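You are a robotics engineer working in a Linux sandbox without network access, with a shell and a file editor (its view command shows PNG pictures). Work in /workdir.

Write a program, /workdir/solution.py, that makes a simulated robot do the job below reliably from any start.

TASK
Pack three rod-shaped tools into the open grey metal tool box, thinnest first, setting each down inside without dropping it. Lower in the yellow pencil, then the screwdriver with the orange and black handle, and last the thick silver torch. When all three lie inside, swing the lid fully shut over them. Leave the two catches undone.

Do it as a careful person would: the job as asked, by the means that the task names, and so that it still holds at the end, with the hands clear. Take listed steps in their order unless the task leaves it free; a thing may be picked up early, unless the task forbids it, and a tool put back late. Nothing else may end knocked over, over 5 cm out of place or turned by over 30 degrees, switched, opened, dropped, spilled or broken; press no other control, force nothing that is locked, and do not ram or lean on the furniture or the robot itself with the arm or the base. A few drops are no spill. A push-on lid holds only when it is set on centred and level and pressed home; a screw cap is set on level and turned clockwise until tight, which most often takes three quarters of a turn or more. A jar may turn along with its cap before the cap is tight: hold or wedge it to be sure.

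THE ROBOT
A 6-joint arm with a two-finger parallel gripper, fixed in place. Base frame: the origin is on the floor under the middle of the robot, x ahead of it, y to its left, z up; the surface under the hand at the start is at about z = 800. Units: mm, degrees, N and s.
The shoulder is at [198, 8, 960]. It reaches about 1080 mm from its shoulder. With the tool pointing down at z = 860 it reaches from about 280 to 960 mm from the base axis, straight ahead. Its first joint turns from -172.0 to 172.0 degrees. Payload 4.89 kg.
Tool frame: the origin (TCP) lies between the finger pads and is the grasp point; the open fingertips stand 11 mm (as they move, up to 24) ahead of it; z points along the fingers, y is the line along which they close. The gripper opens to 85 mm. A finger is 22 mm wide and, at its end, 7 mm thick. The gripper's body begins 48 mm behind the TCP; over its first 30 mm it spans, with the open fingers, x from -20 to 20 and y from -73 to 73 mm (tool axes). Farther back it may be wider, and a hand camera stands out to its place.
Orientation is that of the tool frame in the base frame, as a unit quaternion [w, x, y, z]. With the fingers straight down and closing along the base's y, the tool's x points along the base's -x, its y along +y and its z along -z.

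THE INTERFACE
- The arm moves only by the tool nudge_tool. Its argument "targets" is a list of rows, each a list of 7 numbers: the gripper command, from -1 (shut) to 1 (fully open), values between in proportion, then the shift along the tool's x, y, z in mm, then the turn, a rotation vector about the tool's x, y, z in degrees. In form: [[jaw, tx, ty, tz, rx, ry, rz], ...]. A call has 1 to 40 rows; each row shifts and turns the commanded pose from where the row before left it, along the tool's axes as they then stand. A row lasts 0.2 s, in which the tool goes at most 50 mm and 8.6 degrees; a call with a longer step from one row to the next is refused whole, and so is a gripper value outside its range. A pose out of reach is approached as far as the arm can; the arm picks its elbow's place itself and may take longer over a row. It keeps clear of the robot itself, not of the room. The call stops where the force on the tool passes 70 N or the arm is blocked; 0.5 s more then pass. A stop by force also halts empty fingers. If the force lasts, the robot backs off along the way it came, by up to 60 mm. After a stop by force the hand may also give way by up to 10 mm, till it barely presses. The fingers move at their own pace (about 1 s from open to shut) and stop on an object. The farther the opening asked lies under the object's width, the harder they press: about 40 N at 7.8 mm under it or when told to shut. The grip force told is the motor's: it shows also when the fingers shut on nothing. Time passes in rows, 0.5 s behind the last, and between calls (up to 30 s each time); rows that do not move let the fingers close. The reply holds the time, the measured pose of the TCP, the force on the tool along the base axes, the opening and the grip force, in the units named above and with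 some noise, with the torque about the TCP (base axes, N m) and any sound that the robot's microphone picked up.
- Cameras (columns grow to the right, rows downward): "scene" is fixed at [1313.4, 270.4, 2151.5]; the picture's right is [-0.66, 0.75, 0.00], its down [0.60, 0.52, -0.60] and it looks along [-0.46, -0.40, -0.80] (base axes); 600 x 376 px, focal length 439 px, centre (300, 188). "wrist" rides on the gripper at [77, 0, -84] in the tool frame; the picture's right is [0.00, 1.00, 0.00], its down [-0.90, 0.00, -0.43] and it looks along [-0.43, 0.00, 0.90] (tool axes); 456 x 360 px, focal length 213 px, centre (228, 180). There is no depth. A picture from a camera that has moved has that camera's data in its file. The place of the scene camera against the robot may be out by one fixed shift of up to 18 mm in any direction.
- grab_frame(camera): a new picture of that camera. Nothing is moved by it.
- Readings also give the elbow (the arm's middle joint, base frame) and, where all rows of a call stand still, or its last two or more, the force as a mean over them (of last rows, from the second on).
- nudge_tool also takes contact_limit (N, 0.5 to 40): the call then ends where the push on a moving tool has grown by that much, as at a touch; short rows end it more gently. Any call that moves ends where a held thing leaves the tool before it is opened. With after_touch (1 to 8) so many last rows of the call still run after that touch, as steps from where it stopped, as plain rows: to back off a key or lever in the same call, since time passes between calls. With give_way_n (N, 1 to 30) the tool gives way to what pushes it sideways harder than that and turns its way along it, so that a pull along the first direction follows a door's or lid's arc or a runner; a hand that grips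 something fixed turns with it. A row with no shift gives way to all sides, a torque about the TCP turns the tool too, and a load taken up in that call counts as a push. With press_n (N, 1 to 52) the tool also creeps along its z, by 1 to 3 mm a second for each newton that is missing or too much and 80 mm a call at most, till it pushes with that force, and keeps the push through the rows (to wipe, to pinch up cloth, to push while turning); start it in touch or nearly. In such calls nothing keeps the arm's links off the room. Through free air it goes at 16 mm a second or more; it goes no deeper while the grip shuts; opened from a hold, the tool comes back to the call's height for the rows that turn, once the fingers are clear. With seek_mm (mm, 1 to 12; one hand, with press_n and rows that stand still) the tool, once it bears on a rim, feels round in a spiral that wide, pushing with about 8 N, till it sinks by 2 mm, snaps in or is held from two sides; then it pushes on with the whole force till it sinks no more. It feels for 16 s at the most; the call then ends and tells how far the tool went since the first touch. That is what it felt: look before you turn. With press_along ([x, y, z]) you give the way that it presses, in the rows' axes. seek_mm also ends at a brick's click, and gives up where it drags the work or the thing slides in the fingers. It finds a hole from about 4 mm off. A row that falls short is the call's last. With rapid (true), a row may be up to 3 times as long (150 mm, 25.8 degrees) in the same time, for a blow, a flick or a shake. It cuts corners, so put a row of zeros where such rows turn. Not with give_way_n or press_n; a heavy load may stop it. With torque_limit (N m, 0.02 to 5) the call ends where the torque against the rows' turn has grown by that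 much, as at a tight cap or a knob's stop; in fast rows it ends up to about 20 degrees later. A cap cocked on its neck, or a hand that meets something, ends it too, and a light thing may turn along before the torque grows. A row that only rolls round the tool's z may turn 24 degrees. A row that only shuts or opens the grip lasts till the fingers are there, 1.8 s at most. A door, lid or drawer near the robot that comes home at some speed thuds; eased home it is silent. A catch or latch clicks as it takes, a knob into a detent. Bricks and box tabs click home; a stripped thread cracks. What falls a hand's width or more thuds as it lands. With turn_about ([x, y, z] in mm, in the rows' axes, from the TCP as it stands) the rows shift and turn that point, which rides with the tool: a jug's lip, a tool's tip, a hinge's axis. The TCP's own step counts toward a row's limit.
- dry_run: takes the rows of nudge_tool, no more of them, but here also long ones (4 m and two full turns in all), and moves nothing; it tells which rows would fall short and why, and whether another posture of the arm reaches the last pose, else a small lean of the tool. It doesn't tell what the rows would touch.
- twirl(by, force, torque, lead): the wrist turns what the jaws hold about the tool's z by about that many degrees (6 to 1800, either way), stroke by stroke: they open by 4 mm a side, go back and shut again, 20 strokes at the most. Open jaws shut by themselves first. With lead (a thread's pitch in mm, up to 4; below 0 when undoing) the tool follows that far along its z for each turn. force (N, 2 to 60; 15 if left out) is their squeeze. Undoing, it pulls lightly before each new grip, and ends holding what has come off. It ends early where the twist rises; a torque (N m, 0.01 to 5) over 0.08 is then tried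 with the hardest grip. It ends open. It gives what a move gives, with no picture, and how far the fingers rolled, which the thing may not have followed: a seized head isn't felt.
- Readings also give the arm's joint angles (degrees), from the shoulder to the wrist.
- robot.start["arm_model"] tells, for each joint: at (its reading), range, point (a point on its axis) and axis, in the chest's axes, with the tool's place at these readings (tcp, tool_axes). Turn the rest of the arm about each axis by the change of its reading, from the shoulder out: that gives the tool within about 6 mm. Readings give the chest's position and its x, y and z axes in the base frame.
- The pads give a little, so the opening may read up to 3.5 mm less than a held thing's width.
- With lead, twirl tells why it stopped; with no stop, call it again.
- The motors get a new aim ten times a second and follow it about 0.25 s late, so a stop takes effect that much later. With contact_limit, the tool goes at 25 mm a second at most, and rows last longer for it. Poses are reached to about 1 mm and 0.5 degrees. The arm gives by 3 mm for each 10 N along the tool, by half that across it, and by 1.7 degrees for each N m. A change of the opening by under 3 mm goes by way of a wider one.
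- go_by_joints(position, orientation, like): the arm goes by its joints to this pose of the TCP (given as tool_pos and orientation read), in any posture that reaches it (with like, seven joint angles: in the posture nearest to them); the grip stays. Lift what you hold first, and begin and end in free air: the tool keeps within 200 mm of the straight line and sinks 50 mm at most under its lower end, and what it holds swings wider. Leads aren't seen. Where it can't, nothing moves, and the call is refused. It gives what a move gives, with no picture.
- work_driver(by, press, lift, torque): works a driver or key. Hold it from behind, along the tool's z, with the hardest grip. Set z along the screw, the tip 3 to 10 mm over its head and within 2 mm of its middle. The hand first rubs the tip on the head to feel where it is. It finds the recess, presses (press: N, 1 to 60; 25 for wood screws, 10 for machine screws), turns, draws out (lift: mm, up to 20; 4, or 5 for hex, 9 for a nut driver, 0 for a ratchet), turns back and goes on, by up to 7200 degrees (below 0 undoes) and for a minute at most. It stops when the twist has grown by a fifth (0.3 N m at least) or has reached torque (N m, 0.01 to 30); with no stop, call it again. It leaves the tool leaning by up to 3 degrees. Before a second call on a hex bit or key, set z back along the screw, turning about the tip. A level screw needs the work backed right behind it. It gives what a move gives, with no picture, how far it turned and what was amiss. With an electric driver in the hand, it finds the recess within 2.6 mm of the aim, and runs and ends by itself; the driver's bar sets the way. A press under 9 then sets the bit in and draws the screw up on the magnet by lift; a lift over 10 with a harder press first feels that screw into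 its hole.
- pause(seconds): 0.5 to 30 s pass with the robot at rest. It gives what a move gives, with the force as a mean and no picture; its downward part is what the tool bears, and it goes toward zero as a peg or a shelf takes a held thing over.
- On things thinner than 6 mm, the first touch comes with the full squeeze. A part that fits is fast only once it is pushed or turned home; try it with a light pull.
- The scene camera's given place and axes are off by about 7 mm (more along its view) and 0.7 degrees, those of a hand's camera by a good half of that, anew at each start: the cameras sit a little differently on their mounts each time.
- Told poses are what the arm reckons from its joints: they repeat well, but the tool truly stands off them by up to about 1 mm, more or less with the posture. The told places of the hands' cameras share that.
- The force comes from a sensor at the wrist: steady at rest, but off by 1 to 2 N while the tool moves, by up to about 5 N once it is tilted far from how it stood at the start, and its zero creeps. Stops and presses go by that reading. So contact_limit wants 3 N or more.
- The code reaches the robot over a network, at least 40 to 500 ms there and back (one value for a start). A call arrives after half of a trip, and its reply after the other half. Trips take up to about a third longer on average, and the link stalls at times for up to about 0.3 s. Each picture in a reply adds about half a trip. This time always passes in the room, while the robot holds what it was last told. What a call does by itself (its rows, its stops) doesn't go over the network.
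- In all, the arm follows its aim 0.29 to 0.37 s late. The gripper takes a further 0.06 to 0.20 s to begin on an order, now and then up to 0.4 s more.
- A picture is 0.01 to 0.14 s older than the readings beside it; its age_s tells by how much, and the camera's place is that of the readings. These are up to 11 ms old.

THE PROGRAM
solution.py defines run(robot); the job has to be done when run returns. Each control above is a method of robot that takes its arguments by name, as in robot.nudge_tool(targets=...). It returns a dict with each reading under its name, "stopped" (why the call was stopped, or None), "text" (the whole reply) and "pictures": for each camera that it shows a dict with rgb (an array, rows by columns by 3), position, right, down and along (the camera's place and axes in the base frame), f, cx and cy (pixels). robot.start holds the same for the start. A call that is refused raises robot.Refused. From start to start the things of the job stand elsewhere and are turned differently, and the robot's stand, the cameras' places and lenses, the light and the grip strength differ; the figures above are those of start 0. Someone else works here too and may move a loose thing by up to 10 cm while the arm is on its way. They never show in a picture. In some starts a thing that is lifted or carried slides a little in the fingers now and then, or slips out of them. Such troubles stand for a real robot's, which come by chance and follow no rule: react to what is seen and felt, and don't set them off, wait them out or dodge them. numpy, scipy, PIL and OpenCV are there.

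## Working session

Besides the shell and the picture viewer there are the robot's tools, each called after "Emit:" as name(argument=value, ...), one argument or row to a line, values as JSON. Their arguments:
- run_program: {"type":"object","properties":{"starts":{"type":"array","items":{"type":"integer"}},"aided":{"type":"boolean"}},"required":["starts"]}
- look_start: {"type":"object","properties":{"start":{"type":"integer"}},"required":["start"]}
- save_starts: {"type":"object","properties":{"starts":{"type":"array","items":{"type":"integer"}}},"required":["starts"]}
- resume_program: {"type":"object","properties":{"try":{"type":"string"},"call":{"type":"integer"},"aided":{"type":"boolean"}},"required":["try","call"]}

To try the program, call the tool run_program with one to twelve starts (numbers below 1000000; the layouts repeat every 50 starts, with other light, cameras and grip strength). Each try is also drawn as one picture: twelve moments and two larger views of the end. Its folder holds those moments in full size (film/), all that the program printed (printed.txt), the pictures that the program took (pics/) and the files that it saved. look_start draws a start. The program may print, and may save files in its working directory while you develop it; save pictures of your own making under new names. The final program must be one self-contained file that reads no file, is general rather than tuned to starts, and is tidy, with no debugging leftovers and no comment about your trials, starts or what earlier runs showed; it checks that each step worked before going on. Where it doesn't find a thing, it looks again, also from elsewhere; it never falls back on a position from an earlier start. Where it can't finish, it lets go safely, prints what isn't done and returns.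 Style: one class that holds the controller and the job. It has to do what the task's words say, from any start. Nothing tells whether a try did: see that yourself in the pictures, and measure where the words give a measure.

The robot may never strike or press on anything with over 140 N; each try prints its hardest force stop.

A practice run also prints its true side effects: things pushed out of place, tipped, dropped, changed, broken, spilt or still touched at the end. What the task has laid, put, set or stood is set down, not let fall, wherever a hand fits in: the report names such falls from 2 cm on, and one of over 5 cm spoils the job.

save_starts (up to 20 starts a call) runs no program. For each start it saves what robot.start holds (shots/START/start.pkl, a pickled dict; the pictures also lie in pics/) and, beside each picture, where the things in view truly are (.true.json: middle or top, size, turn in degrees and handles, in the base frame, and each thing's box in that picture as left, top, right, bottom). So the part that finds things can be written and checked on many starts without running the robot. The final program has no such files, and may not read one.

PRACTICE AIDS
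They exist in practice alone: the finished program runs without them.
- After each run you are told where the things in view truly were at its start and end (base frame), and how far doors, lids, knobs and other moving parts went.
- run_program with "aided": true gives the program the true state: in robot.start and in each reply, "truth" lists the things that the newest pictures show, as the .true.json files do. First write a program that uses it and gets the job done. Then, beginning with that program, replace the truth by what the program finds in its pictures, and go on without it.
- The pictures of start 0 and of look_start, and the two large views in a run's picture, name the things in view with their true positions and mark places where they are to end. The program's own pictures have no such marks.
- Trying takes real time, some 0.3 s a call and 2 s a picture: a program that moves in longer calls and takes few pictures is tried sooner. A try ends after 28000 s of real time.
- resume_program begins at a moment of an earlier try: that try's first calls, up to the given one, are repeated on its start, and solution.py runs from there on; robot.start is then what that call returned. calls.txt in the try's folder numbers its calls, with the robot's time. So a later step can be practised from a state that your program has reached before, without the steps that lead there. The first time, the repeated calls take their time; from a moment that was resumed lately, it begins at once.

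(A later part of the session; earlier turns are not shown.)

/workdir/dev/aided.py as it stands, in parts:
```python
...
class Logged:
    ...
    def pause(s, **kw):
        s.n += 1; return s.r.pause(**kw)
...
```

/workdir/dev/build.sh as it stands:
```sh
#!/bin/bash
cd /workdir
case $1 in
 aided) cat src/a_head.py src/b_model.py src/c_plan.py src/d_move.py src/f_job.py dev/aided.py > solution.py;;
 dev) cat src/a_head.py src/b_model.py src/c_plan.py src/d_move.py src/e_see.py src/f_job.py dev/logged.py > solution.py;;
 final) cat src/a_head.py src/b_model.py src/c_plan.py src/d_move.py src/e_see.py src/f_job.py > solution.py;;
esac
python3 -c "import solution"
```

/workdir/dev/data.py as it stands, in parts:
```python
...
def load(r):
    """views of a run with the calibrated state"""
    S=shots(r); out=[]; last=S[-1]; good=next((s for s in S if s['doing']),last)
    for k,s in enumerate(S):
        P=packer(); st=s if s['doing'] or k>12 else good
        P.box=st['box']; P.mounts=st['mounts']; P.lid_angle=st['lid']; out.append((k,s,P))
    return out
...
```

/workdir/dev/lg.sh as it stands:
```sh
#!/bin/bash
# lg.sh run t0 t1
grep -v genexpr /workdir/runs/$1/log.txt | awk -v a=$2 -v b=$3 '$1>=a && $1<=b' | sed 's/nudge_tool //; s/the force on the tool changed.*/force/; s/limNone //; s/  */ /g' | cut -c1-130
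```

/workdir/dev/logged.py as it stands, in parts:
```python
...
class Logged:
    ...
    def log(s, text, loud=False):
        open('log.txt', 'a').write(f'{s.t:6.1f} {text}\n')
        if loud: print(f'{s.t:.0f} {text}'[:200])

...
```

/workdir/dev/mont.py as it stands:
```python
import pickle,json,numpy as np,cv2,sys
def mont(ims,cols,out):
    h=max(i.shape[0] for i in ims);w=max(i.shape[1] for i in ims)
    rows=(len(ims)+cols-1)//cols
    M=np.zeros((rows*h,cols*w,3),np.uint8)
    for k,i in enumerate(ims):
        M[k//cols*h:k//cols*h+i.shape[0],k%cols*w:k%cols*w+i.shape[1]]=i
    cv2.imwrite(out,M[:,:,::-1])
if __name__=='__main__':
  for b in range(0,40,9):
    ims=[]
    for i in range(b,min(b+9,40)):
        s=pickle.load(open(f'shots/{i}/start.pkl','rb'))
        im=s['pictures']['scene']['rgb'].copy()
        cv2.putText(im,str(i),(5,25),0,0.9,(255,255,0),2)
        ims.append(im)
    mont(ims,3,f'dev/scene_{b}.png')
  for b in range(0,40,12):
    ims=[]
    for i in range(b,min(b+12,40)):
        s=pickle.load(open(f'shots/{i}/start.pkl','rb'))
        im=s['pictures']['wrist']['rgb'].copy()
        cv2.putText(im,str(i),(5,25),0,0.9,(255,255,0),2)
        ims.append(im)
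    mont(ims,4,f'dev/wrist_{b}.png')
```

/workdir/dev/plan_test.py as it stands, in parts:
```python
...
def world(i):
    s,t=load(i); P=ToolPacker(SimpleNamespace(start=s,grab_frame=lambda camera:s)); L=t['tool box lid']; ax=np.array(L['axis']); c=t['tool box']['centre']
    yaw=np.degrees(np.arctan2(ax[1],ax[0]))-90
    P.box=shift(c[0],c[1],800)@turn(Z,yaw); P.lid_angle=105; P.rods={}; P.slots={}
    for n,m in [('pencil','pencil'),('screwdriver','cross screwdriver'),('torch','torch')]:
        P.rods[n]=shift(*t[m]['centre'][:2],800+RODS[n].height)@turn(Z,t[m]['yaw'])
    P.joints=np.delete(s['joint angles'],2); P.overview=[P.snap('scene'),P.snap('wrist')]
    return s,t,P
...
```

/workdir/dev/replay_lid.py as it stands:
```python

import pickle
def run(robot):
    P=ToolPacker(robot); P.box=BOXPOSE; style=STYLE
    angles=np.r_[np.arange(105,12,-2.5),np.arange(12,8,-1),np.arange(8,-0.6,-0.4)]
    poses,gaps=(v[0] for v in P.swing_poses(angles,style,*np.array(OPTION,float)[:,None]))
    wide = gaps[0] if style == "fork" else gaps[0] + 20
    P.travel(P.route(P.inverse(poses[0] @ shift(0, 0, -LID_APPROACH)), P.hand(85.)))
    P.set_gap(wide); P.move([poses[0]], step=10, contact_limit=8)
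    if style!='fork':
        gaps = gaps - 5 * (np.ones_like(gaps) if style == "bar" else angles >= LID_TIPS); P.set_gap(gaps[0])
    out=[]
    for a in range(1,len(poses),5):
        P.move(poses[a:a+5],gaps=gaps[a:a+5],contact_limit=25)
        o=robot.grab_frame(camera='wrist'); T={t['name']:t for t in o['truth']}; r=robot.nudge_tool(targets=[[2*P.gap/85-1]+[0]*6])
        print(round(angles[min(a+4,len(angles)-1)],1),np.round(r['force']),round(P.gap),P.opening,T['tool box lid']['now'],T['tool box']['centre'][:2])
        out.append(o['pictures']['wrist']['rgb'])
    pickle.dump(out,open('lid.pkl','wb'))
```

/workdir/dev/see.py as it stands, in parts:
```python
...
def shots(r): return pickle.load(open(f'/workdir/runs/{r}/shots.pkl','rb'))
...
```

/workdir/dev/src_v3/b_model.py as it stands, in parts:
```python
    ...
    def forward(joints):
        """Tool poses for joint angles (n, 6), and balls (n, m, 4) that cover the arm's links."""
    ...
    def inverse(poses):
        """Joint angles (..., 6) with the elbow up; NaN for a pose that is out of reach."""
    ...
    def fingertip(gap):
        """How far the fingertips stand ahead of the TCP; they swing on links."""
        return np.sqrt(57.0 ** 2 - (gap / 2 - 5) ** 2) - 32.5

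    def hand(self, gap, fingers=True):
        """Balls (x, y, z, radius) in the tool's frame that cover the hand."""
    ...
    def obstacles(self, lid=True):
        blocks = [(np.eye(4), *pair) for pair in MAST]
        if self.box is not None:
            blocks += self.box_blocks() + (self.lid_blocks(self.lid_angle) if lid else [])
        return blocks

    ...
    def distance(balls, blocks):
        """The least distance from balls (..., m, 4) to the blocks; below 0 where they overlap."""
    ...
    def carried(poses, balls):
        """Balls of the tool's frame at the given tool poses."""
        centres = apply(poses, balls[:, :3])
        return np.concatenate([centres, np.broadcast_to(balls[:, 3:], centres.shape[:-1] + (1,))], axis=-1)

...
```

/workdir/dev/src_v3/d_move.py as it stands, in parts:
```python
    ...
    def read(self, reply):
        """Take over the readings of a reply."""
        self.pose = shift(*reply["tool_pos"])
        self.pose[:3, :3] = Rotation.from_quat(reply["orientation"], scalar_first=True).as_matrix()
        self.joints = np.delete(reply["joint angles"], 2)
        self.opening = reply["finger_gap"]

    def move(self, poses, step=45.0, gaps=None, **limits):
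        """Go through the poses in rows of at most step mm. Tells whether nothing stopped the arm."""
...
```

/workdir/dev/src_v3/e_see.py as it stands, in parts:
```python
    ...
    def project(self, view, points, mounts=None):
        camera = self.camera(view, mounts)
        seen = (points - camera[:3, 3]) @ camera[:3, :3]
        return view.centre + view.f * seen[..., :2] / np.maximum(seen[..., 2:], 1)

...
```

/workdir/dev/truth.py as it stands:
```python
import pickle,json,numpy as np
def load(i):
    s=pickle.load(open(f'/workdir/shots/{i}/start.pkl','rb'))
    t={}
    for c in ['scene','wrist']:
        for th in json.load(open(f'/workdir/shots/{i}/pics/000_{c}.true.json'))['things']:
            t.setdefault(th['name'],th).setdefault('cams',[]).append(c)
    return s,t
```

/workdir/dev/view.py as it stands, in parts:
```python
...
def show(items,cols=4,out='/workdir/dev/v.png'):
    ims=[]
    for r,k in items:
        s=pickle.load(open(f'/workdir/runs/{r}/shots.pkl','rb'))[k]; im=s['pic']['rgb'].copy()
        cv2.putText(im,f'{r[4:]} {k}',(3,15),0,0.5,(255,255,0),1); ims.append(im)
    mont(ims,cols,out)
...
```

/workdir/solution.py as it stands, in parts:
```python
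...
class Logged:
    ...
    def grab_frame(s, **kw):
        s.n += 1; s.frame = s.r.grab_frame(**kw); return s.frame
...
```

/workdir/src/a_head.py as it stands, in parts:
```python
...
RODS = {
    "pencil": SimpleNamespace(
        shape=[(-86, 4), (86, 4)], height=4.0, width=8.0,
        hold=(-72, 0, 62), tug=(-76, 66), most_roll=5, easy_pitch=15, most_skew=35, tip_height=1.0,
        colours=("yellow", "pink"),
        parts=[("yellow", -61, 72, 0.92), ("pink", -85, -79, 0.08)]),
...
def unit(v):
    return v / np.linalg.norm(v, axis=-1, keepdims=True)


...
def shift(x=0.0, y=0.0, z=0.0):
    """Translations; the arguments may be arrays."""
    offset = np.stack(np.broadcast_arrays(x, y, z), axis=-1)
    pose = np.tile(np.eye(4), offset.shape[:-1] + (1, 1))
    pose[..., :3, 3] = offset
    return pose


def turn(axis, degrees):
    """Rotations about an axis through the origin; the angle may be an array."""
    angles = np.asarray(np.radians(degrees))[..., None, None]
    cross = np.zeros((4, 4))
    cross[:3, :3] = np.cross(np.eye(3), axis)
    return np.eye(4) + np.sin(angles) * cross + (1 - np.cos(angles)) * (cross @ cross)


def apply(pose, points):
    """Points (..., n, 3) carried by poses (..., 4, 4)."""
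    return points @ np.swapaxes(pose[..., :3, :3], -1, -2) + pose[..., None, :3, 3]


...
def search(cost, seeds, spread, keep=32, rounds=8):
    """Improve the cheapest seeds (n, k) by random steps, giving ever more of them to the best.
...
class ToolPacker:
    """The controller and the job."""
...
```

```bash
cd /workdir; dev/lg.sh 023_start162 180 290; echo; dev/lg.sh 023_start264 130 190
```

```text
 181.2 #50 rows11 -> [ 354.9 -931.5 971.8] F[ 1.2 -0.6 1.6] gap84.8 
 181.2 find screwdriver shot20 locate m0.83 [ 517. -835.] err 3 z815
 181.2 DRAG screwdriver [89. 18. 66. 1. 0.] [-210. -35.]
 185.8 #52 rows1 -> [ 354.8 -931.7 971. ] F[ 1.5 -0.1 1.5] gap30.0 
 187.5 #53 rows3 -> [ 311.1 -900. 869.8] F[ 1.8 -0.5 0.4] gap30.0 
 191.7 #54 rows7 lim10 -> [ 378.8 -867.5 841.3] F[ 1.3 -0.4 0.8] gap30.0 
 191.7 find screwdriver shot21 still_there m0.57 [ 522. -895.] off 68 err 9 z815
 195.0 #56 rows5 -> [ 311.9 -900.2 869.8] F[ 1.7 -0.3 0.5] gap30.0 
 195.0 PICK FAILED screwdriver
 197.4 #57 rows4 -> [ 224.6 -881.1 971. ] F[ 1.7 -0.1 0.5] gap30.0 
 199.5 #58 rows1 -> [ 223.9 -881.8 971. ] F[ 1.2 -0.4 0.4] gap85.3 
 199.5 find screwdriver shot22 locate m0.93 [ 518. -897.] err 7 z815
 199.5 DRAG screwdriver [89. 32. 60. 1. -6.] [-245. 34.]
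 203.6 #60 rows1 -> [ 223.9 -881.8 971. ] F[ 1.4 -0.4 0.4] gap30.5 
 205.7 #61 rows4 -> [ 304.9 -908.8 879.7] F[ 1. -0.4 1.3] gap30.5 
 209.9 #62 rows7 lim10 -> [ 377.6 -915.2 845.8] F[ 1.3 -0.2 1.5] gap30.5 
 209.9 find screwdriver shot23 still_there m0.72 [ 519. -896.] off 2 err 7 z815
 214.3 #64 rows5 lim10 -> [ 420.6 -919.8 828.2] F[-1.7 1.3 7.6] gap30.5 
 214.3 find screwdriver shot24 still_there m0.39 [ 514. -896.] off 4 err 10 z815
 217.8 #66 rows1 -> [ 421.9 -920.6 824.9] F[ 1.1 -0.4 0.7] gap0.0 
 219.6 #67 rows1 -> [ 422.2 -920.2 826.6] F[ 1.5 -0.3 4. ] gap30.5 
 222.1 #68 rows7 -> [ 304.3 -909.1 878. ] F[ 1.8 -0.4 0.6] gap30.0 
 222.1 PICK FAILED screwdriver
 227.1 #69 rows17 -> [ 347. -935.3 970.6] F[ 1.6 -0.5 1.5] gap30.0 
 229.1 #70 rows1 -> [ 346.5 -935.4 970.4] F[ 1.8 -0.2 1.2] gap84.8 
 229.1 find screwdriver shot25 locate m0.82 [ 515. -894.] err 6 z815
 229.1 DRAG screwdriver [ 89. 32. 60. 1. -13.] [-246. 67.]
 233.5 #72 rows1 -> [ 346.5 -935.4 970.4] F[ 1.5 -0.3 0.9] gap30.0 
 240.2 #73 rows27 -> [ 306.7 -912.4 882. ] F[1.1 0. 1.3] gap30.0 
 244.4 #74 rows7 lim10 -> [ 377.8 -920.8 846.4] F[0.9 0.2 1.2] gap29.7 
 244.4 find screwdriver shot26 still_there m0.70 [ 515. -893.] off 1 err 6 z815
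 248.6 #76 rows5 lim10 -> [ 420.8 -925.9 828.6] F[-1.6 0.4 5.1] gap29.7 
 251.1 #77 rows7 -> [ 307.9 -912.1 877.6] F[ 1.7 -0.5 1.7] gap30.0 
 251.1 PICK FAILED screwdriver
 255.7 #78 rows15 -> [ 324.7 -932.5 970.8] F[ 1.2 -0.4 1. ] gap30.0 
 257.6 #79 rows1 -> [ 324.7 -932.5 970.9] F[ 1.1 -0.9 1.1] gap85.3 
 257.6 find screwdriver shot27 locate m0.83 [ 516. -894.] err 6 z815
 257.6 DRAG screwdriver [ 89. 32. 60. 1. -12.] [-246. 68.]
 262.0 #81 rows1 -> [ 324.7 -932.5 970.9] F[ 1.3 -0.6 1.3] gap29.7 
 267.6 #82 rows23 -> [ 306.3 -912.3 879.7] F[ 2.1 -0.8 1.6] gap29.7 
 271.8 #83 rows7 lim10 -> [ 378.1 -919.8 846.7] F[ 1.3 -0.4 1.5] gap29.7 
 274.9 #84 rows5 lim10 -> [ 421.7 -924.8 828.3] F[-1.8 2.1 7.4] gap30.0 
 276.5 #85 rows1 -> [ 423.9 -924.4 824.1] F[ 1.6 -0.5 0.7] gap0.0 
 278.1 #86 rows1 -> [ 424. -924.5 827.1] F[ 2. -0.6 4.2] gap30.0 
 280.5 #87 rows7 -> [ 306.7 -911.9 878.9] F[ 1.6 -0.2 1.3] gap30.0 
 280.5 PICK FAILED screwdriver
 285.1 #88 rows15 -> [ 294.6 -908.2 972. ] F[ 1.1 -0.4 0. ] gap30.0 
 287.1 #89 rows1 -> [ 294.4 -908.3 971.8] F[ 0.9 -0.6 0.4] gap84.8 
 287.1 find screwdriver shot28 locate m0.88 [ 516. -896.] err 6 z815
 287.1 pick screwdriver none

 131.9 #37 rows22 -> [ 202.2 -857.4 973.4] F[ 0.2 -0.8 -1.7] gap85.1 
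 131.9 find screwdriver shot13 locate m0.89 [ 459. -846.] err 6 z815
 131.9 DRAG screwdriver [-82. -20. 47. 0. -4.] [-140. 34.]
 135.2 #39 rows1 -> [ 201.8 -857.4 973.9] F[ 0.1 0.1 -1.8] gap56.4 
 136.8 #40 rows4 -> [ 297.2 -883. 875.6] F[ 0.2 -0.7 -1.7] gap56.4 
 139.1 #41 rows4 lim10 -> [ 330.9 -881.5 855.7] F[-0.7 -0.2 -1.3] gap56.4 
 139.1 find screwdriver shot14 still_there m0.82 [ 502. -896.] off 67 err 10 z815
 141.1 #43 rows2 -> [ 296.6 -883. 875.4] F[ 0.7 -0.3 -1.5] gap56.4 
 141.1 PICK FAILED screwdriver
 143.3 #44 rows4 -> [ 205.7 -870.6 971.5] F[-0.1 -0.9 -1.4] gap56.4 
 144.9 #45 rows1 -> [ 205.8 -870.6 971.5] F[ 0.9 -0.7 -1.6] gap85.1 
 144.9 find screwdriver shot15 locate m0.92 [ 500. -897.] err 11 z815
 144.9 DRAG screwdriver [-82. -32. 56. 0. -15.] [-212. 66.]
 148.3 #47 rows1 -> [ 205.8 -870.6 971.5] F[ 0.8 -0.7 -1.7] gap56.4 
 150.0 #48 rows5 -> [ 299. -904.2 894.6] F[ 0.3 0.1 -1.6] gap56.4 
 154.0 #49 rows7 lim10 -> [ 368.8 -915.8 855.6] F[-0.1 0. -1.2] gap56.4 
 154.0 find screwdriver shot16 still_there m0.82 [ 503. -896.] off 3 err 9 z815
 157.7 #51 rows5 lim10 -> [ 411. -923.5 835. ] F[-2.6 0.5 1.5] gap56.4 
 157.7 find screwdriver shot17 still_there m0.69 [ 504. -895.] off 5 err 8 z815
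 160.2 #53 rows1 -> [ 411.6 -923.6 832.6] F[ 0.6 -0.9 -1.7] gap32.5 
 170.2 #54 rows29 lim12 -> [ 199.8 -858. 841.6] F[ 0.9 -1.1 -2.2] gap32.5 
 170.2 inhand screwdriver err [ 6. 16. -6.] yaw 9
 171.7 #56 rows2 lim10 -> [ 199.1 -858.1 832.2] F[-1.1 -3.1 5.8] gap31.9 
 172.6 #57 rows1 -> [ 199.2 -858.1 832.3] F[-1.1 -3.5 3. ] gap31.9 
 174.8 #58 rows1 -> [ 199.4 -858. 832.9] F[ 0.9 -1. 0.2] gap45.6 
 177.3 #59 rows9 -> [ 90.5 -820.4 888.2] F[ 0.8 -0.3 -2.8] gap46.0 
 181.2 #60 rows12 -> [ 179.6 -813.1 971.6] F[ 0.5 -0.3 -0.8] gap46.0 
 182.7 #61 rows1 -> [ 179.5 -813.4 971.6] F[ 0.3 0. -0.7] gap84.7 
 182.7 find screwdriver shot19 locate m0.79 [ 289. -810.] err 3 z815
 182.7 pick screwdriver none
```

```bash
cd /workdir; dev/lg.sh 023_start223 60 200; cat dev/view.py
```

```text
 64.6 #13 rows30 -> [699.9 -95.8 971.6] F[ 1. -0.1 1. ] gap85.1 
 64.6 find pencil shot7 locate m0.90 [ 650. -175.] err 1 z804
 64.6 DRAG pencil [ -0. 1. -21. 0. -35.] [-36. 69.]
 69.5 #15 rows1 -> [700. -95.9 971.9] F[0.7 0. 0.7] gap31.7 
 73.6 #16 rows17 -> [ 628.1 -102.8 935.1] F[ 1. 0.2 -0.5] gap31.7 
 77.5 #17 rows7 lim10 -> [ 641.8 -146. 867.9] F[ 0.8 0.7 -0.2] gap31.7 
 77.5 find pencil shot8 still_there m0.59 [ 650. -176.] off 1 err 1 z804
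 80.4 #19 rows5 lim10 -> [ 645.5 -159.4 851.3] F[-0.9 1. 1.6] gap31.7 stopped in row 4: force
 82.3 #20 rows6 -> [ 629. -102.6 933.7] F[ 0.8 1. -0.9] gap31.7 
 82.3 PICK FAILED pencil
 88.0 #21 rows21 -> [652. -82. 970.9] F[ 0.5 -0.1 -0.4] gap31.7 
 89.6 #22 rows1 -> [652.5 -82.2 970.6] F[ 0.1 -0.2 -0.4] gap85.1 
 89.6 find pencil shot9 locate m0.90 [ 650. -176.] err 1 z804
 89.6 DRAG pencil [ 2. 1. -21. 0. -35.] [-36. 69.]
 94.5 #24 rows1 -> [652.5 -82.2 970.6] F[ 0.3 0.8 -0.7] gap31.7 
 99.6 #25 rows22 -> [ 627.1 -103.5 935. ] F[0.3 0.3 0.4] gap31.7 
 103.5 #26 rows7 lim10 -> [ 639.7 -146. 869.9] F[0.2 1.4 0.1] gap31.7 
 105.7 #27 rows5 lim10 -> [ 643.3 -160.8 849.7] F[ 0.7 0.8 -1.1] gap31.7 stopped in row 4: force
 107.6 #28 rows6 -> [ 626.6 -102.1 935.1] F[ 1. 1.2 -1. ] gap31.7 
 107.6 PICK FAILED pencil
 114.2 #29 rows26 -> [620.7 -97.1 973. ] F[1.1 0.5 0.2] gap31.7 
 115.9 #30 rows1 -> [620.5 -97.1 973.2] F[0.9 0.3 0.1] gap84.8 
 115.9 find pencil shot10 locate m0.91 [ 650. -175.] err 1 z804
 115.9 DRAG pencil [ 0. 1. -22. 0. -35.] [-36. 69.]
 121.1 #32 rows1 -> [620.5 -97.1 973.2] F[ 0.6 -0.4 -0.3] gap32.3 
 127.1 #33 rows26 -> [ 627.1 -102.2 934.4] F[1.6 0.8 0. ] gap32.3 
 131.0 #34 rows7 lim10 -> [ 640.5 -147.2 868.8] F[-0.1 0.9 -0.2] gap32.3 
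 133.1 #35 rows5 lim10 -> [ 645.3 -161.6 848.9] F[0.3 1.1 2.2] gap32.3 stopped in row 4: force
 135.0 #36 rows6 -> [ 626.7 -100.9 933.2] F[ 0. 0.3 -1.4] gap32.3 
 135.0 PICK FAILED pencil
 141.5 #37 rows25 -> [639.5 -98.4 972.5] F[ 0.7 1. -0.6] gap32.3 
 143.2 #38 rows1 -> [639.5 -98.4 972.5] F[ 0.9 1.1 -0.1] gap84.8 
 143.2 find pencil shot11 locate m0.88 [ 650. -176.] err 1 z804
 143.2 DRAG pencil [ 0. 1. -21. 0. -35.] [-36. 69.]
 148.1 #40 rows1 -> [639.5 -98.3 972.5] F[ 1.2 0.4 -0.1] gap32.3 
 154.2 #41 rows27 -> [ 627.3 -103. 934.4] F[ 1.2 1.7 -0.1] gap32.3 
 158.1 #42 rows7 lim10 -> [ 640.9 -146.5 868.8] F[-0.2 1.4 -0.2] gap32.3 
 160.3 #43 rows5 lim10 -> [ 645.9 -161.6 847.9] F[0. 1.4 0.9] gap32.3 stopped in row 4: force
 162.2 #44 rows6 -> [ 629. -102.1 935. ] F[-0.2 0.4 -0.8] gap32.3 
 162.2 PICK FAILED pencil
 167.4 #45 rows19 -> [681.3 -88.6 969.7] F[0.8 1. 0.5] gap32.3 
 169.1 #46 rows1 -> [681.3 -88.6 969.8] F[0.7 0.9 0.2] gap85.1 
 169.1 find pencil shot12 locate m0.87 [ 651. -176.] err 1 z804
 169.1 pick pencil [62. 5. 48. 1.] [-55. 92. 285. -6. -2.] [ 636. -412. 836.] settle4
 176.1 #48 rows1 -> [681.3 -88.6 969.8] F[0.9 0.9 0.6] gap32.0 
 184.8 #49 rows40 -> [469.9 -59. 976.5] F[ 0.5 2. -0.9] gap32.0 
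 186.5 #50 rows5 -> [ 482.2 -158.9 913. ] F[-0.3 0.6 -1.4] gap32.0 
 190.4 #51 rows7 lim10 -> [ 540.5 -163.9 859. ] F[ 0.3 2.4 -1.2] gap32.0 
 193.3 #52 rows5 lim10 -> [ 578.2 -170.2 826.1] F[ 0.5 1.2 -0.9] gap32.0 
 195.0 #53 rows4 lim4 -> [ 578.4 -170.1 825.4] F[0.4 0.7 0.1] gap32.0 stopped in row 4: force
 195.9 #54 rows1 -> [ 578.4 -170. 826.3] F[ 0.4 1.1 -1. ] gap32.0 
 197.4 #55 rows1 -> [ 578.4 -169.9 826.8] F[0.9 2.1 0. ] gap6.9 
 199.1 #56 rows5 -> [ 553.7 -167.3 847. ] F[ 0.9 1.6 -1.7] gap6.9 
import pickle,sys,cv2
from mont import mont
def show(items,cols=4,out='/workdir/dev/v.png'):
    ims=[]
    for r,k in items:
        s=pickle.load(open(f'/workdir/runs/{r}/shots.pkl','rb'))[k]; im=s['pic']['rgb'].copy()
        cv2.putText(im,f'{r[4:]} {k}',(3,15),0,0.5,(255,255,0),1); ims.append(im)
    mont(ims,cols,out)
if __name__=='__main__':
    r=sys.argv[1]; show([(r,int(k)) for k in sys.argv[2:]])
```

```bash
cd /workdir/dev; cat > t5.py <<'EOF'
import pickle,sys
from plan_test import *
from view import show
S=pickle.load(open('/workdir/runs/023_start162/shots.pkl','rb'))
s,t,P=world(12)
for k in (22,23,24,25,26,27,28):
    sh=S[k]; tr=sh['truth'].get('cross screwdriver'); print(k,tr and (tr['centre'],tr['yaw']), sh['mounts'][1].round(1))
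sh=S[24]; tr=sh['truth']['cross screwdriver']; rod=shift(*tr['centre'])@turn(Z,tr['yaw'])
print('rod in tool',apply(np.linalg.inv(sh['tool'])@rod,np.outer((70,80,90,99),X)).round(1),'tip',P.fingertip(30))
est=sh['rods']['screwdriver']; print('est in tool',apply(np.linalg.inv(sh['tool'])@est,np.outer((70,80,90,99),X)).round(1))
show([('023_start162',k) for k in (22,23,24,25)]+[('023_start223',k) for k in (7,8,9)]+[('023_start264',19)])
# 223
S=pickle.load(open('/workdir/runs/023_start223/shots.pkl','rb')); s,t,P=world(23)
pose=S[8]['tool'].copy(); pose[:3,3]=(645.5,-159.4,851.3)
j=P.inverse(pose[None]); _,links=P.forward(j); B=np.concatenate([links,P.carried(pose[None],P.hand(32))],axis=1)[0]
d=np.array([[P.distance(b[None],[k]) for k in P.obstacles()] for b in B]); o=np.dstack(np.unravel_index(np.argsort(d,axis=None),d.shape))[0][:6]
print(j.round(),[(int(a),int(b),round(float(d[a,b])),apply(np.linalg.inv(P.box),B[a:a+1,:3])[0].round().tolist()) for a,b in o],links.shape)
print((np.linalg.inv(P.box)@S[8]['box']).round(2))
EOF
python3 t5.py; grep -A3 "#19 " ../runs/023_start223/log.txt | head -3; grep -n "" ../runs/023_start223/calls.txt | sed -n 19,21p
```

```text
22 ([523.0, -899.0, 815.0], -161.0) [-0.4  3.2 -1.3 -0.3 -0.4  0.5]
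23 ([523.0, -899.0, 815.0], -161.0) [-0.4  3.2 -1.3 -0.3 -0.4  0.5]
24 ([523.0, -899.0, 815.0], -161.0) [-0.4  3.2 -1.3 -0.3 -0.4  0.5]
25 ([521.0, -894.0, 815.0], -156.0) [-0.4  3.2 -1.3 -0.3 -0.4  0.5]
26 ([521.0, -894.0, 815.0], -156.0) [-0.4  3.2 -1.3 -0.3 -0.4  0.5]
27 ([521.0, -894.0, 815.0], -156.0) [-0.4  3.2 -1.3 -0.3 -0.4  0.5]
28 ([521.0, -894.0, 815.0], -155.0) [-0.4  3.2 -1.3 -0.3 -0.4  0.5]
rod in tool [[  3.4   0.7  38.4]
 [ -2.1   1.9  30.2]
 [ -7.6   3.   21.9]
 [-12.5   4.   14.4]] tip 23.6159513863928
est in tool [[  3.4  -2.9  32.5]
 [ -2.1  -2.   24.2]
 [ -7.5  -1.   15.8]
 [-12.3  -0.2   8.3]]
[[-26.  24. 117. 162.  95.  11.]] [(39, 8, 18, [256.0, 156.0, 301.0]), (56, 8, 18, [168.0, 118.0, 119.0]), (27, 8, 18, [179.0, 260.0, 242.0]), (76, 10, 19, [213.0, 68.0, 168.0]), (28, 8, 22, [210.0, 253.0, 242.0]), (72, 10, 24, [232.0, 110.0, 168.0])] (1, 40, 4)
[[ 1.   -0.01  0.   -0.37]
 [ 0.01  1.    0.   -1.77]
 [ 0.    0.    1.    0.  ]
 [ 0.    0.    0.    1.  ]]
  80.4   #19 nudge_tool rows5 lim10 -> [ 645.5 -159.4  851.3] F[-0.9  1.   1.6] gap31.7 stopped in row 4: the force on the tool changed by as much a 
  82.3   #20 nudge_tool rows6 limNone -> [ 629.  -102.6  933.7] F[ 0.8  1.  -0.9] gap31.7  
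  82.3 PICK FAILED pencil
19:19 80.4 s nudge_tool
20:20 82.3 s nudge_tool
21:21 88.0 s nudge_tool
```

View /workdir/dev/v.png

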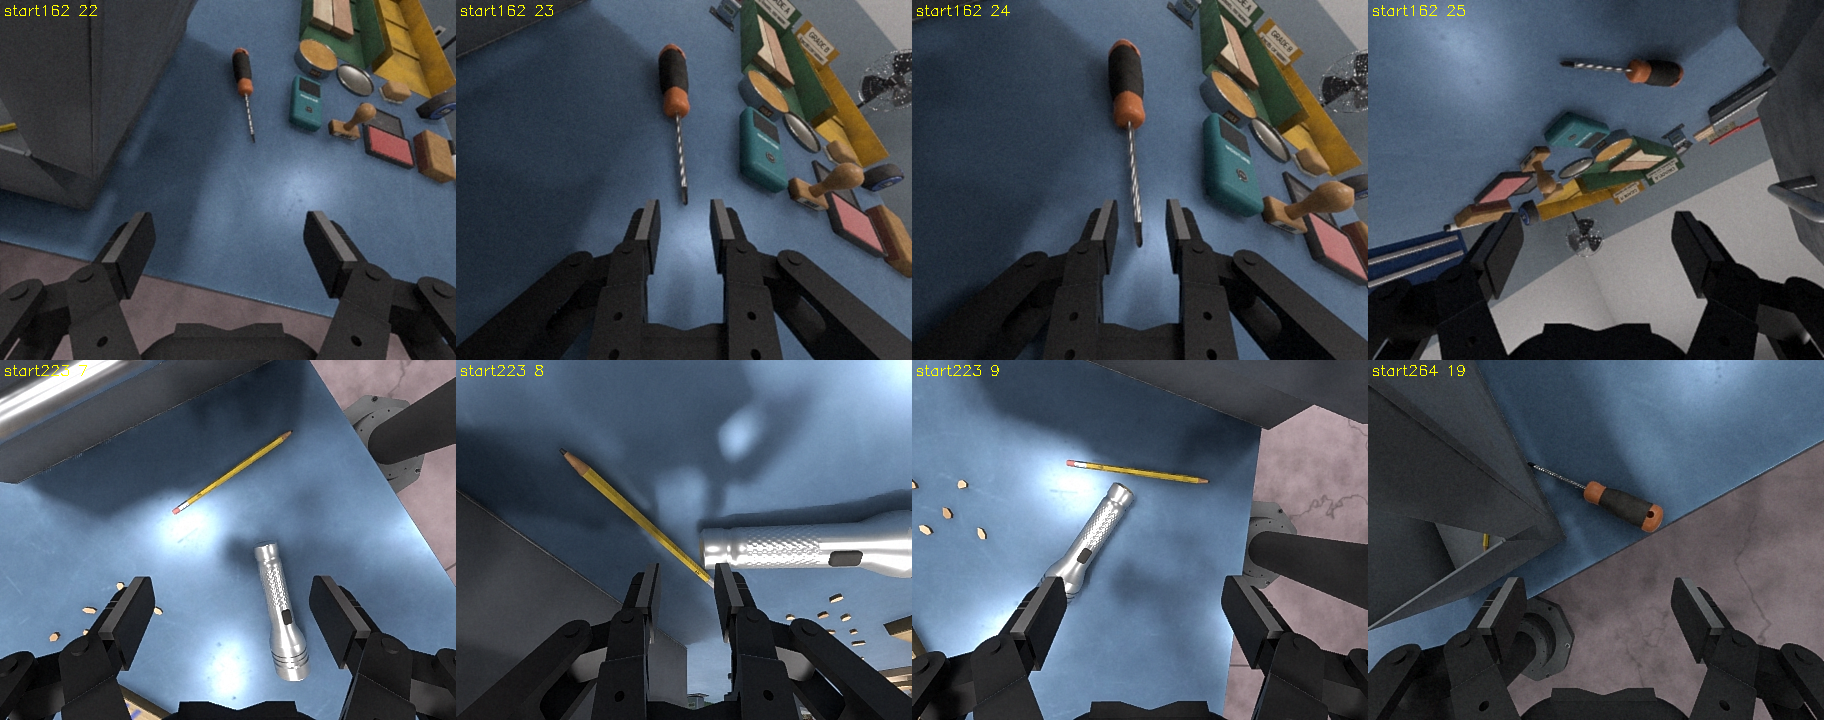

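```bash
cd /workdir; ls runs/023_start223/film; cat dev/mk_replay.py | head -30
```

```text
00_0s.png
01_9s.png
02_65s.png
03_88s.png
04_106s.png
05_131s.png
06_167s.png
07_210s.png
08_257s.png
09_307s.png
10_368s.png
11_428s.png
import pickle,sys
S=pickle.load(open(f'/workdir/runs/{sys.argv[1]}/shots.pkl','rb')); b=S[-3]['box']
src=''.join(open(f'/workdir/src/{n}.py').read() for n in ['a_head','b_model','c_plan','d_move','e_see','f_job'])
open('/workdir/solution.py','w').write(src+f'\nBOXPOSE=np.array({b.tolist()})\nSTYLE="{sys.argv[2]}"\nOPTION=[{sys.argv[3]}]\n'+open('/workdir/dev/replay_lid.py').read())
```

View /workdir/runs/023_start223/film.png

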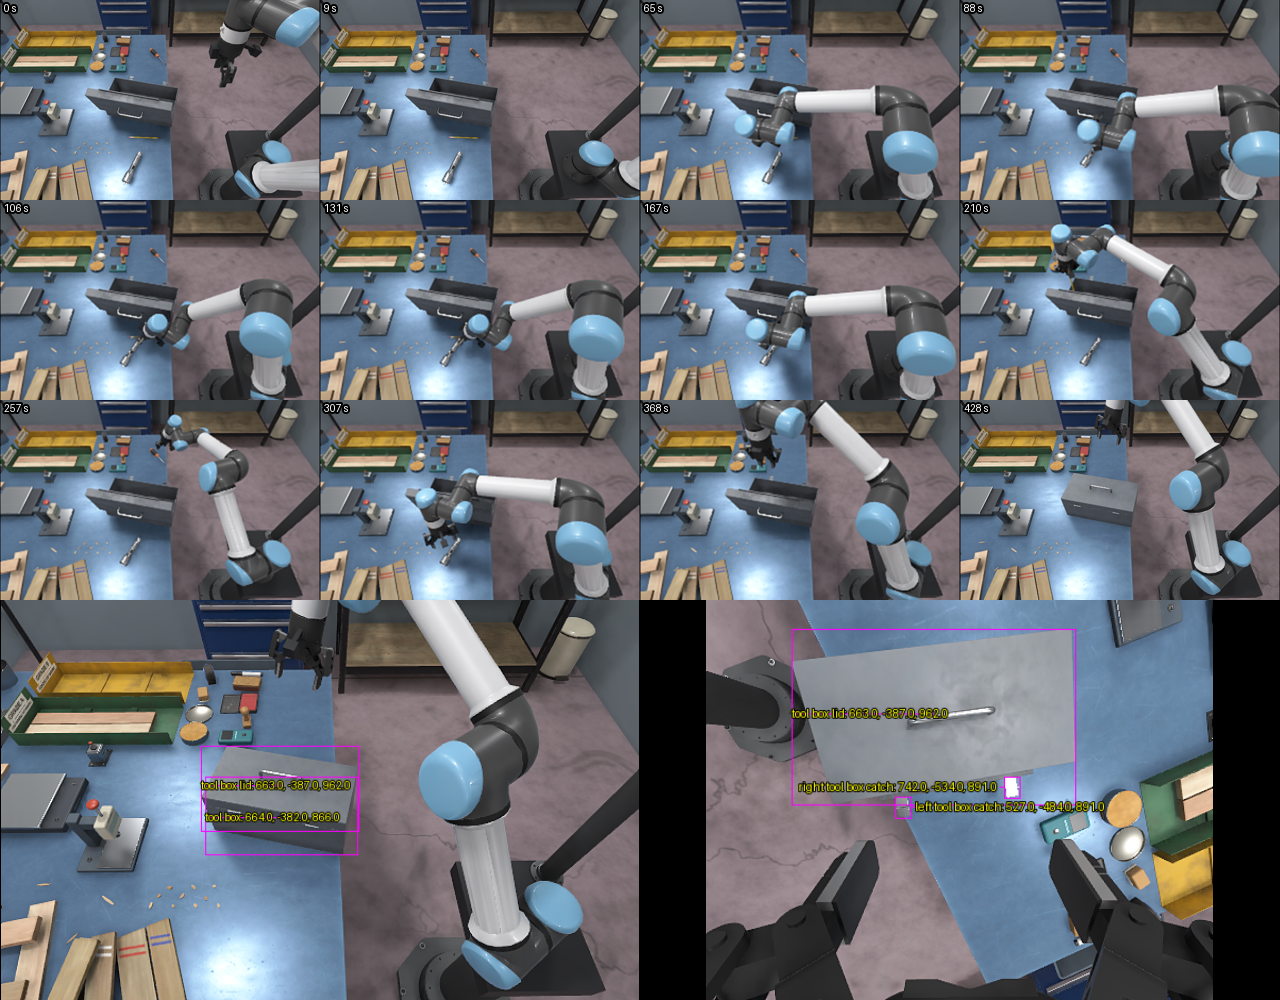

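```bash
cd /workdir; cat src/a_head.py src/b_model.py src/c_plan.py src/d_move.py > solution.py; cat >> solution.py <<'EOF'

def run(robot):
    P=ToolPacker.__new__(ToolPacker); P.robot=robot; P.gap=32.
    o=robot.pause(seconds=1); P.read(o); F0,T0=np.array(o['force']),np.array(o['ft_torque'])
    d=unit(np.array([645.5-641.8,-159.4+146,851.3-867.9])); p0=P.pose.copy()
    for s in (12,16,19,21,23,25,27,29):
        P.move([shift(*(s*d))@p0],step=3); o=robot.pause(seconds=0.6); P.read(o)
        F,T=np.array(o['force'])-F0,(np.array(o['ft_torque'])-T0)*1000; R=P.pose[:3,:3]
        print(s,o['tool_pos'],'F',F.round(1),'Ftool',(F@R).round(1),'nearest',(np.cross(F,T)/(F@F)@R).round())
        if np.linalg.norm(F)>8: break
    print(P.pose.round(3))
    from PIL import Image
    Image.fromarray(robot.grab_frame(camera='wrist')['pictures']['wrist']['rgb']).save('w.png')
EOF
```

```text
(no output)
```

Emit:
resume_program(
  try="023_start223",
  call=18,
)

```text
start 223: the program ran to its end; ended at 93 s after 14 calls; force stops 0; side effects: torch is still touched; picture: runs/024_start223/film.png
truly, at the start (base frame, mm): pencil middle [650.0, -175.0, 804.0], turned 177.0 degrees; tool box middle [664.0, -382.0, 866.0], turned 77.0 degrees; cross screwdriver middle [564.0, -849.0, 815.0], turned 125.0 degrees; torch middle [696.0, -7.0, 822.0], turned 67.0 degrees; tool box lid middle [700.0, -226.0, 1025.0], turned to 105.0 degrees (shut 0.0, open 105.0)
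truly, at the end (base frame, mm): pencil middle [650.0, -175.0, 804.0], turned 177.0 degrees; tool box middle [664.0, -382.0, 866.0], turned 77.0 degrees; cross screwdriver middle [564.0, -849.0, 815.0], turned 125.0 degrees; torch middle [706.0, -82.0, 822.0], turned 59.0 degrees; tool box lid middle [700.0, -226.0, 1025.0], turned to 105.0 degrees (shut 0.0, open 105.0); wood crumb middle [834.0, -89.0, 802.0], turned -68.0 degrees; wood crumb middle [872.0, -110.0, 802.0], turned -65.0 degrees; wood crumb middle [896.0, -89.0, 802.0], turned -40.0 degrees; wood crumb middle [937.0, -117.0, 802.0], turned 61.0 degrees; wood crumb middle [956.0, -89.0, 802.0], turned -52.0 degrees; left tool box catch middle [527.0, -484.0, 891.0], turned to 80.0 degrees (shut 0.0, open 80.0); wood crumb middle [1016.0, -91.0, 802.0], turned 82.0 degrees; right tool box catch middle [742.0, -534.0, 891.0], turned to 80.0 degrees (shut 0.0, open 80.0); blue-marked slat middle [915.0, 118.0, 807.0], turned -67.0 degrees
truly, parts that move: tool box lid turns from 0 (shut) to 105 (open) degrees: 105 at the start, 105 to 105 on the way, 105 at the end; left tool box catch turns from 0 (shut) to 80 (open) degrees: 80 at the start, 80 to 80 on the way, 80 at the end; right tool box catch turns from 0 (shut) to 80 (open) degrees: 80 at the start, 80 to 80 on the way, 80 at the end
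12 [644.1, -153.9, 859.1] F [-0.8  1.   0.2] Ftool [ 1.1  0.3 -0.6] nearest [ -56.  -21. -106.]
16 [644.0, -156.1, 856.4] F [-0.1  0.9 -0.1] Ftool [ 0.6  0.7 -0.1] nearest [ -12.  -21. -147.]
19 [645.4, -158.2, 852.9] F [0.3 1.1 0.2] Ftool [ 0.3  1.1 -0.4] nearest [ -18.  -36. -121.]
21 [645.3, -159.4, 851.9] F [-0.4  0.9  0.6] Ftool [ 0.6  0.5 -0.9] nearest [-52. -38. -54.]
23 [646.1, -160.4, 851.9] F [-1.2  1.6  4.1] Ftool [ 0.3  0.5 -4.5] nearest [-4. -8. -1.]
25 [646.1, -161.2, 851.6] F [-0.5  2.6  7.6] Ftool [-0.9  1.6 -7.8] nearest [ 6. 12.  2.]
[[-7.420e-01  6.090e-01  2.800e-01  6.461e+02]
 [ 5.630e-01  7.930e-01 -2.340e-01 -1.612e+02]
 [-3.640e-01 -1.600e-02 -9.310e-01  8.516e+02]
 [ 0.000e+00  0.000e+00  0.000e+00  1.000e+00]]
```

```bash
cd /workdir; dev/build.sh dev; cd dev; cat > bias.py <<'EOF'
import glob,re,pickle,numpy as np
NAMES = {'pencil': 'pencil', 'screwdriver': 'cross screwdriver', 'torch': 'torch'}
rows={n:[] for n in NAMES}
for r in sorted(glob.glob('/workdir/runs/01[6-9]_*')+glob.glob('/workdir/runs/02[0-3]_*')):
    try: S=pickle.load(open(r+'/shots.pkl','rb'))
    except Exception: continue
    for l in open(r+'/log.txt'):
        m=re.search(r'find (\w+) shot(\d+) (locate|still_there) m([\d.]+) \[\s*(\S+)\s+(\S+?)\s*\].*err (\d+) z(\d+)',l)
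        if not m or float(m[4])<0.6 or int(m[7])>20: continue
        s=S[int(m[2])]; t=s['truth'][NAMES[m[1]]]; c=np.array(t['centre']); eye=np.array(s['pic']['position'])
        v=c-eye; h=np.hypot(*v[:2]); u=v[:2]/h; e=np.array([float(m[5]),float(m[6])])-c[:2]
        ax=np.array([np.cos(np.radians(t['yaw'])),np.sin(np.radians(t['yaw']))])
        rows[m[1]].append((h/-v[2],e@u,e@[-u[1],u[0]],e@ax,np.linalg.norm(v),m[3]=='locate'))
for n,R in rows.items():
    R=np.array(R); print(n,len(R),'along axis bias',R[:,3].mean().round(1))
    for lo,hi in ((0,.3),(.3,.6),(.6,1),(1,1.5),(1.5,4)):
        for k in (1,0):
            m=(R[:,0]>lo)&(R[:,0]<=hi)&(R[:,5]==k)
            if m.any(): print('  cot',lo,hi,'locate' if k else 'near  ',m.sum(),'away',R[m,1].mean().round(1),R[m,1].std().round(1),'side',R[m,2].mean().round(1),R[m,2].std().round(1),'dist',R[m,4].mean().round())
EOF
python3 bias.py
```

```text
pencil 118 along axis bias 1.1
  cot 0 0.3 locate 46 away -0.5 1.2 side -0.3 1.0 dist 272.0
  cot 0 0.3 near   7 away 0.4 2.1 side 0.3 1.0 dist 145.0
  cot 0.3 0.6 locate 3 away -1.0 0.8 side 0.9 1.3 dist 290.0
  cot 0.3 0.6 near   33 away -0.7 1.4 side -0.0 0.8 dist 166.0
  cot 0.6 1 near   17 away -0.5 1.7 side 0.1 0.7 dist 136.0
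  cot 1 1.5 near   7 away -1.7 1.5 side -0.9 1.2 dist 179.0
  cot 1.5 4 near   5 away -1.4 1.4 side -0.2 0.8 dist 194.0
screwdriver 123 along axis bias -1.5
  cot 0 0.3 locate 19 away -0.5 0.8 side -0.2 1.2 dist 271.0
  cot 0 0.3 near   8 away 0.3 1.2 side 0.7 1.0 dist 140.0
  cot 0.3 0.6 locate 10 away -1.6 2.3 side 0.8 1.9 dist 286.0
  cot 0.3 0.6 near   7 away -0.3 1.0 side -0.6 1.2 dist 128.0
  cot 0.6 1 locate 9 away -3.1 2.5 side 0.3 2.0 dist 342.0
  cot 0.6 1 near   8 away -3.4 1.7 side -0.8 0.8 dist 163.0
  cot 1 1.5 locate 29 away -5.5 2.3 side -0.7 1.7 dist 394.0
  cot 1 1.5 near   21 away -3.8 3.7 side -0.5 1.2 dist 191.0
  cot 1.5 4 locate 5 away -5.1 2.7 side -1.2 0.9 dist 373.0
  cot 1.5 4 near   7 away -6.1 2.5 side 1.0 1.4 dist 195.0
torch 38 along axis bias -0.8
  cot 0 0.3 locate 25 away -1.2 1.6 side -0.5 2.0 dist 270.0
  cot 0 0.3 near   1 away 0.3 0.0 side -1.0 0.0 dist 168.0
  cot 0.3 0.6 locate 1 away -0.9 0.0 side 1.1 0.0 dist 282.0
  cot 0.3 0.6 near   9 away 1.4 3.6 side 0.8 1.5 dist 155.0
  cot 0.6 1 near   2 away 1.8 3.1 side 0.5 0.0 dist 181.0
```

```bash
cd /workdir/dev; cat > t6.py <<'EOF'
import pickle,sys
from plan_test import *
from mont import mont
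s,t,P=world(12); ims=[]
for r,k in [('023_start162',25),('023_start162',24),('023_start162',26),('023_start264',13),('023_start264',16),('023_start264',19)]:
    sh=pickle.load(open(f'/workdir/runs/{r}/shots.pkl','rb'))[k]; pic=sh['pic']; tr=sh['truth']['cross screwdriver']; print(tr)
    told=shift(*pic['position']); told[:3,:3]=np.transpose([pic[a] for a in ('right','down','along')])
    v=SimpleNamespace(told=told,on_hand=True,f=pic['f'],centre=np.array([pic['cx'],pic['cy']])-.5); P.mounts=sh['mounts']
    rod=shift(*tr['centre'][:2],815.5)@turn(Z,tr['yaw']); c=P.project(v,rod[:3,3]).astype(int); K=4; w=75
    im=cv2.copyMakeBorder(pic['rgb'],w,w,w,w,0)[c[1]:c[1]+2*w+20,c[0]:c[0]+2*w]; im=cv2.resize(im,None,fx=K,fy=K,interpolation=cv2.INTER_CUBIC)
    for x,rr in RODS['screwdriver'].shape:
        a=np.linspace(0,2*np.pi,24); pts=apply(rod,np.c_[np.full(24,x),rr*np.cos(a),rr*np.sin(a)])
        for p in (P.project(v,pts)-c+w+.5)*K: cv2.circle(im,tuple(p.astype(int)),1,(0,255,0),-1)
    ims.append(cv2.resize(im,(600,680)))
mont(ims,3,'v.png')
EOF
python3 t6.py
```

```text
{'name': 'cross screwdriver', 'centre': [521.0, -894.0, 815.0], 'size': [204.0, 34.0, 31.0], 'yaw': -156.0, 'tilt': 22, 'foot_top_z': [794.0, 836.0], 'handles': [[572.0, -872.0, 815.0]]}
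{'name': 'cross screwdriver', 'centre': [523.0, -899.0, 815.0], 'size': [204.0, 34.0, 31.0], 'yaw': -161.0, 'tilt': 0, 'foot_top_z': [800.0, 831.0], 'handles': [[576.0, -881.0, 815.0]]}
{'name': 'cross screwdriver', 'centre': [521.0, -894.0, 815.0], 'size': [204.0, 34.0, 31.0], 'yaw': -156.0, 'tilt': 22, 'foot_top_z': [794.0, 836.0], 'handles': [[572.0, -872.0, 815.0]]}
{'name': 'cross screwdriver', 'centre': [465.0, -843.0, 815.0], 'size': [204.0, 34.0, 31.0], 'yaw': 26.0, 'tilt': 0, 'foot_top_z': [800.0, 831.0], 'handles': [[414.0, -868.0, 815.0]]}
{'name': 'cross screwdriver', 'centre': [509.0, -896.0, 815.0], 'size': [204.0, 34.0, 31.0], 'yaw': 22.0, 'tilt': 22, 'foot_top_z': [794.0, 836.0], 'handles': [[456.0, -917.0, 815.0]]}
{'name': 'cross screwdriver', 'centre': [290.0, -810.0, 815.0], 'size': [204.0, 34.0, 31.0], 'yaw': 34.0, 'tilt': 22, 'foot_top_z': [794.0, 836.0], 'handles': [[243.0, -842.0, 815.0]]}
```

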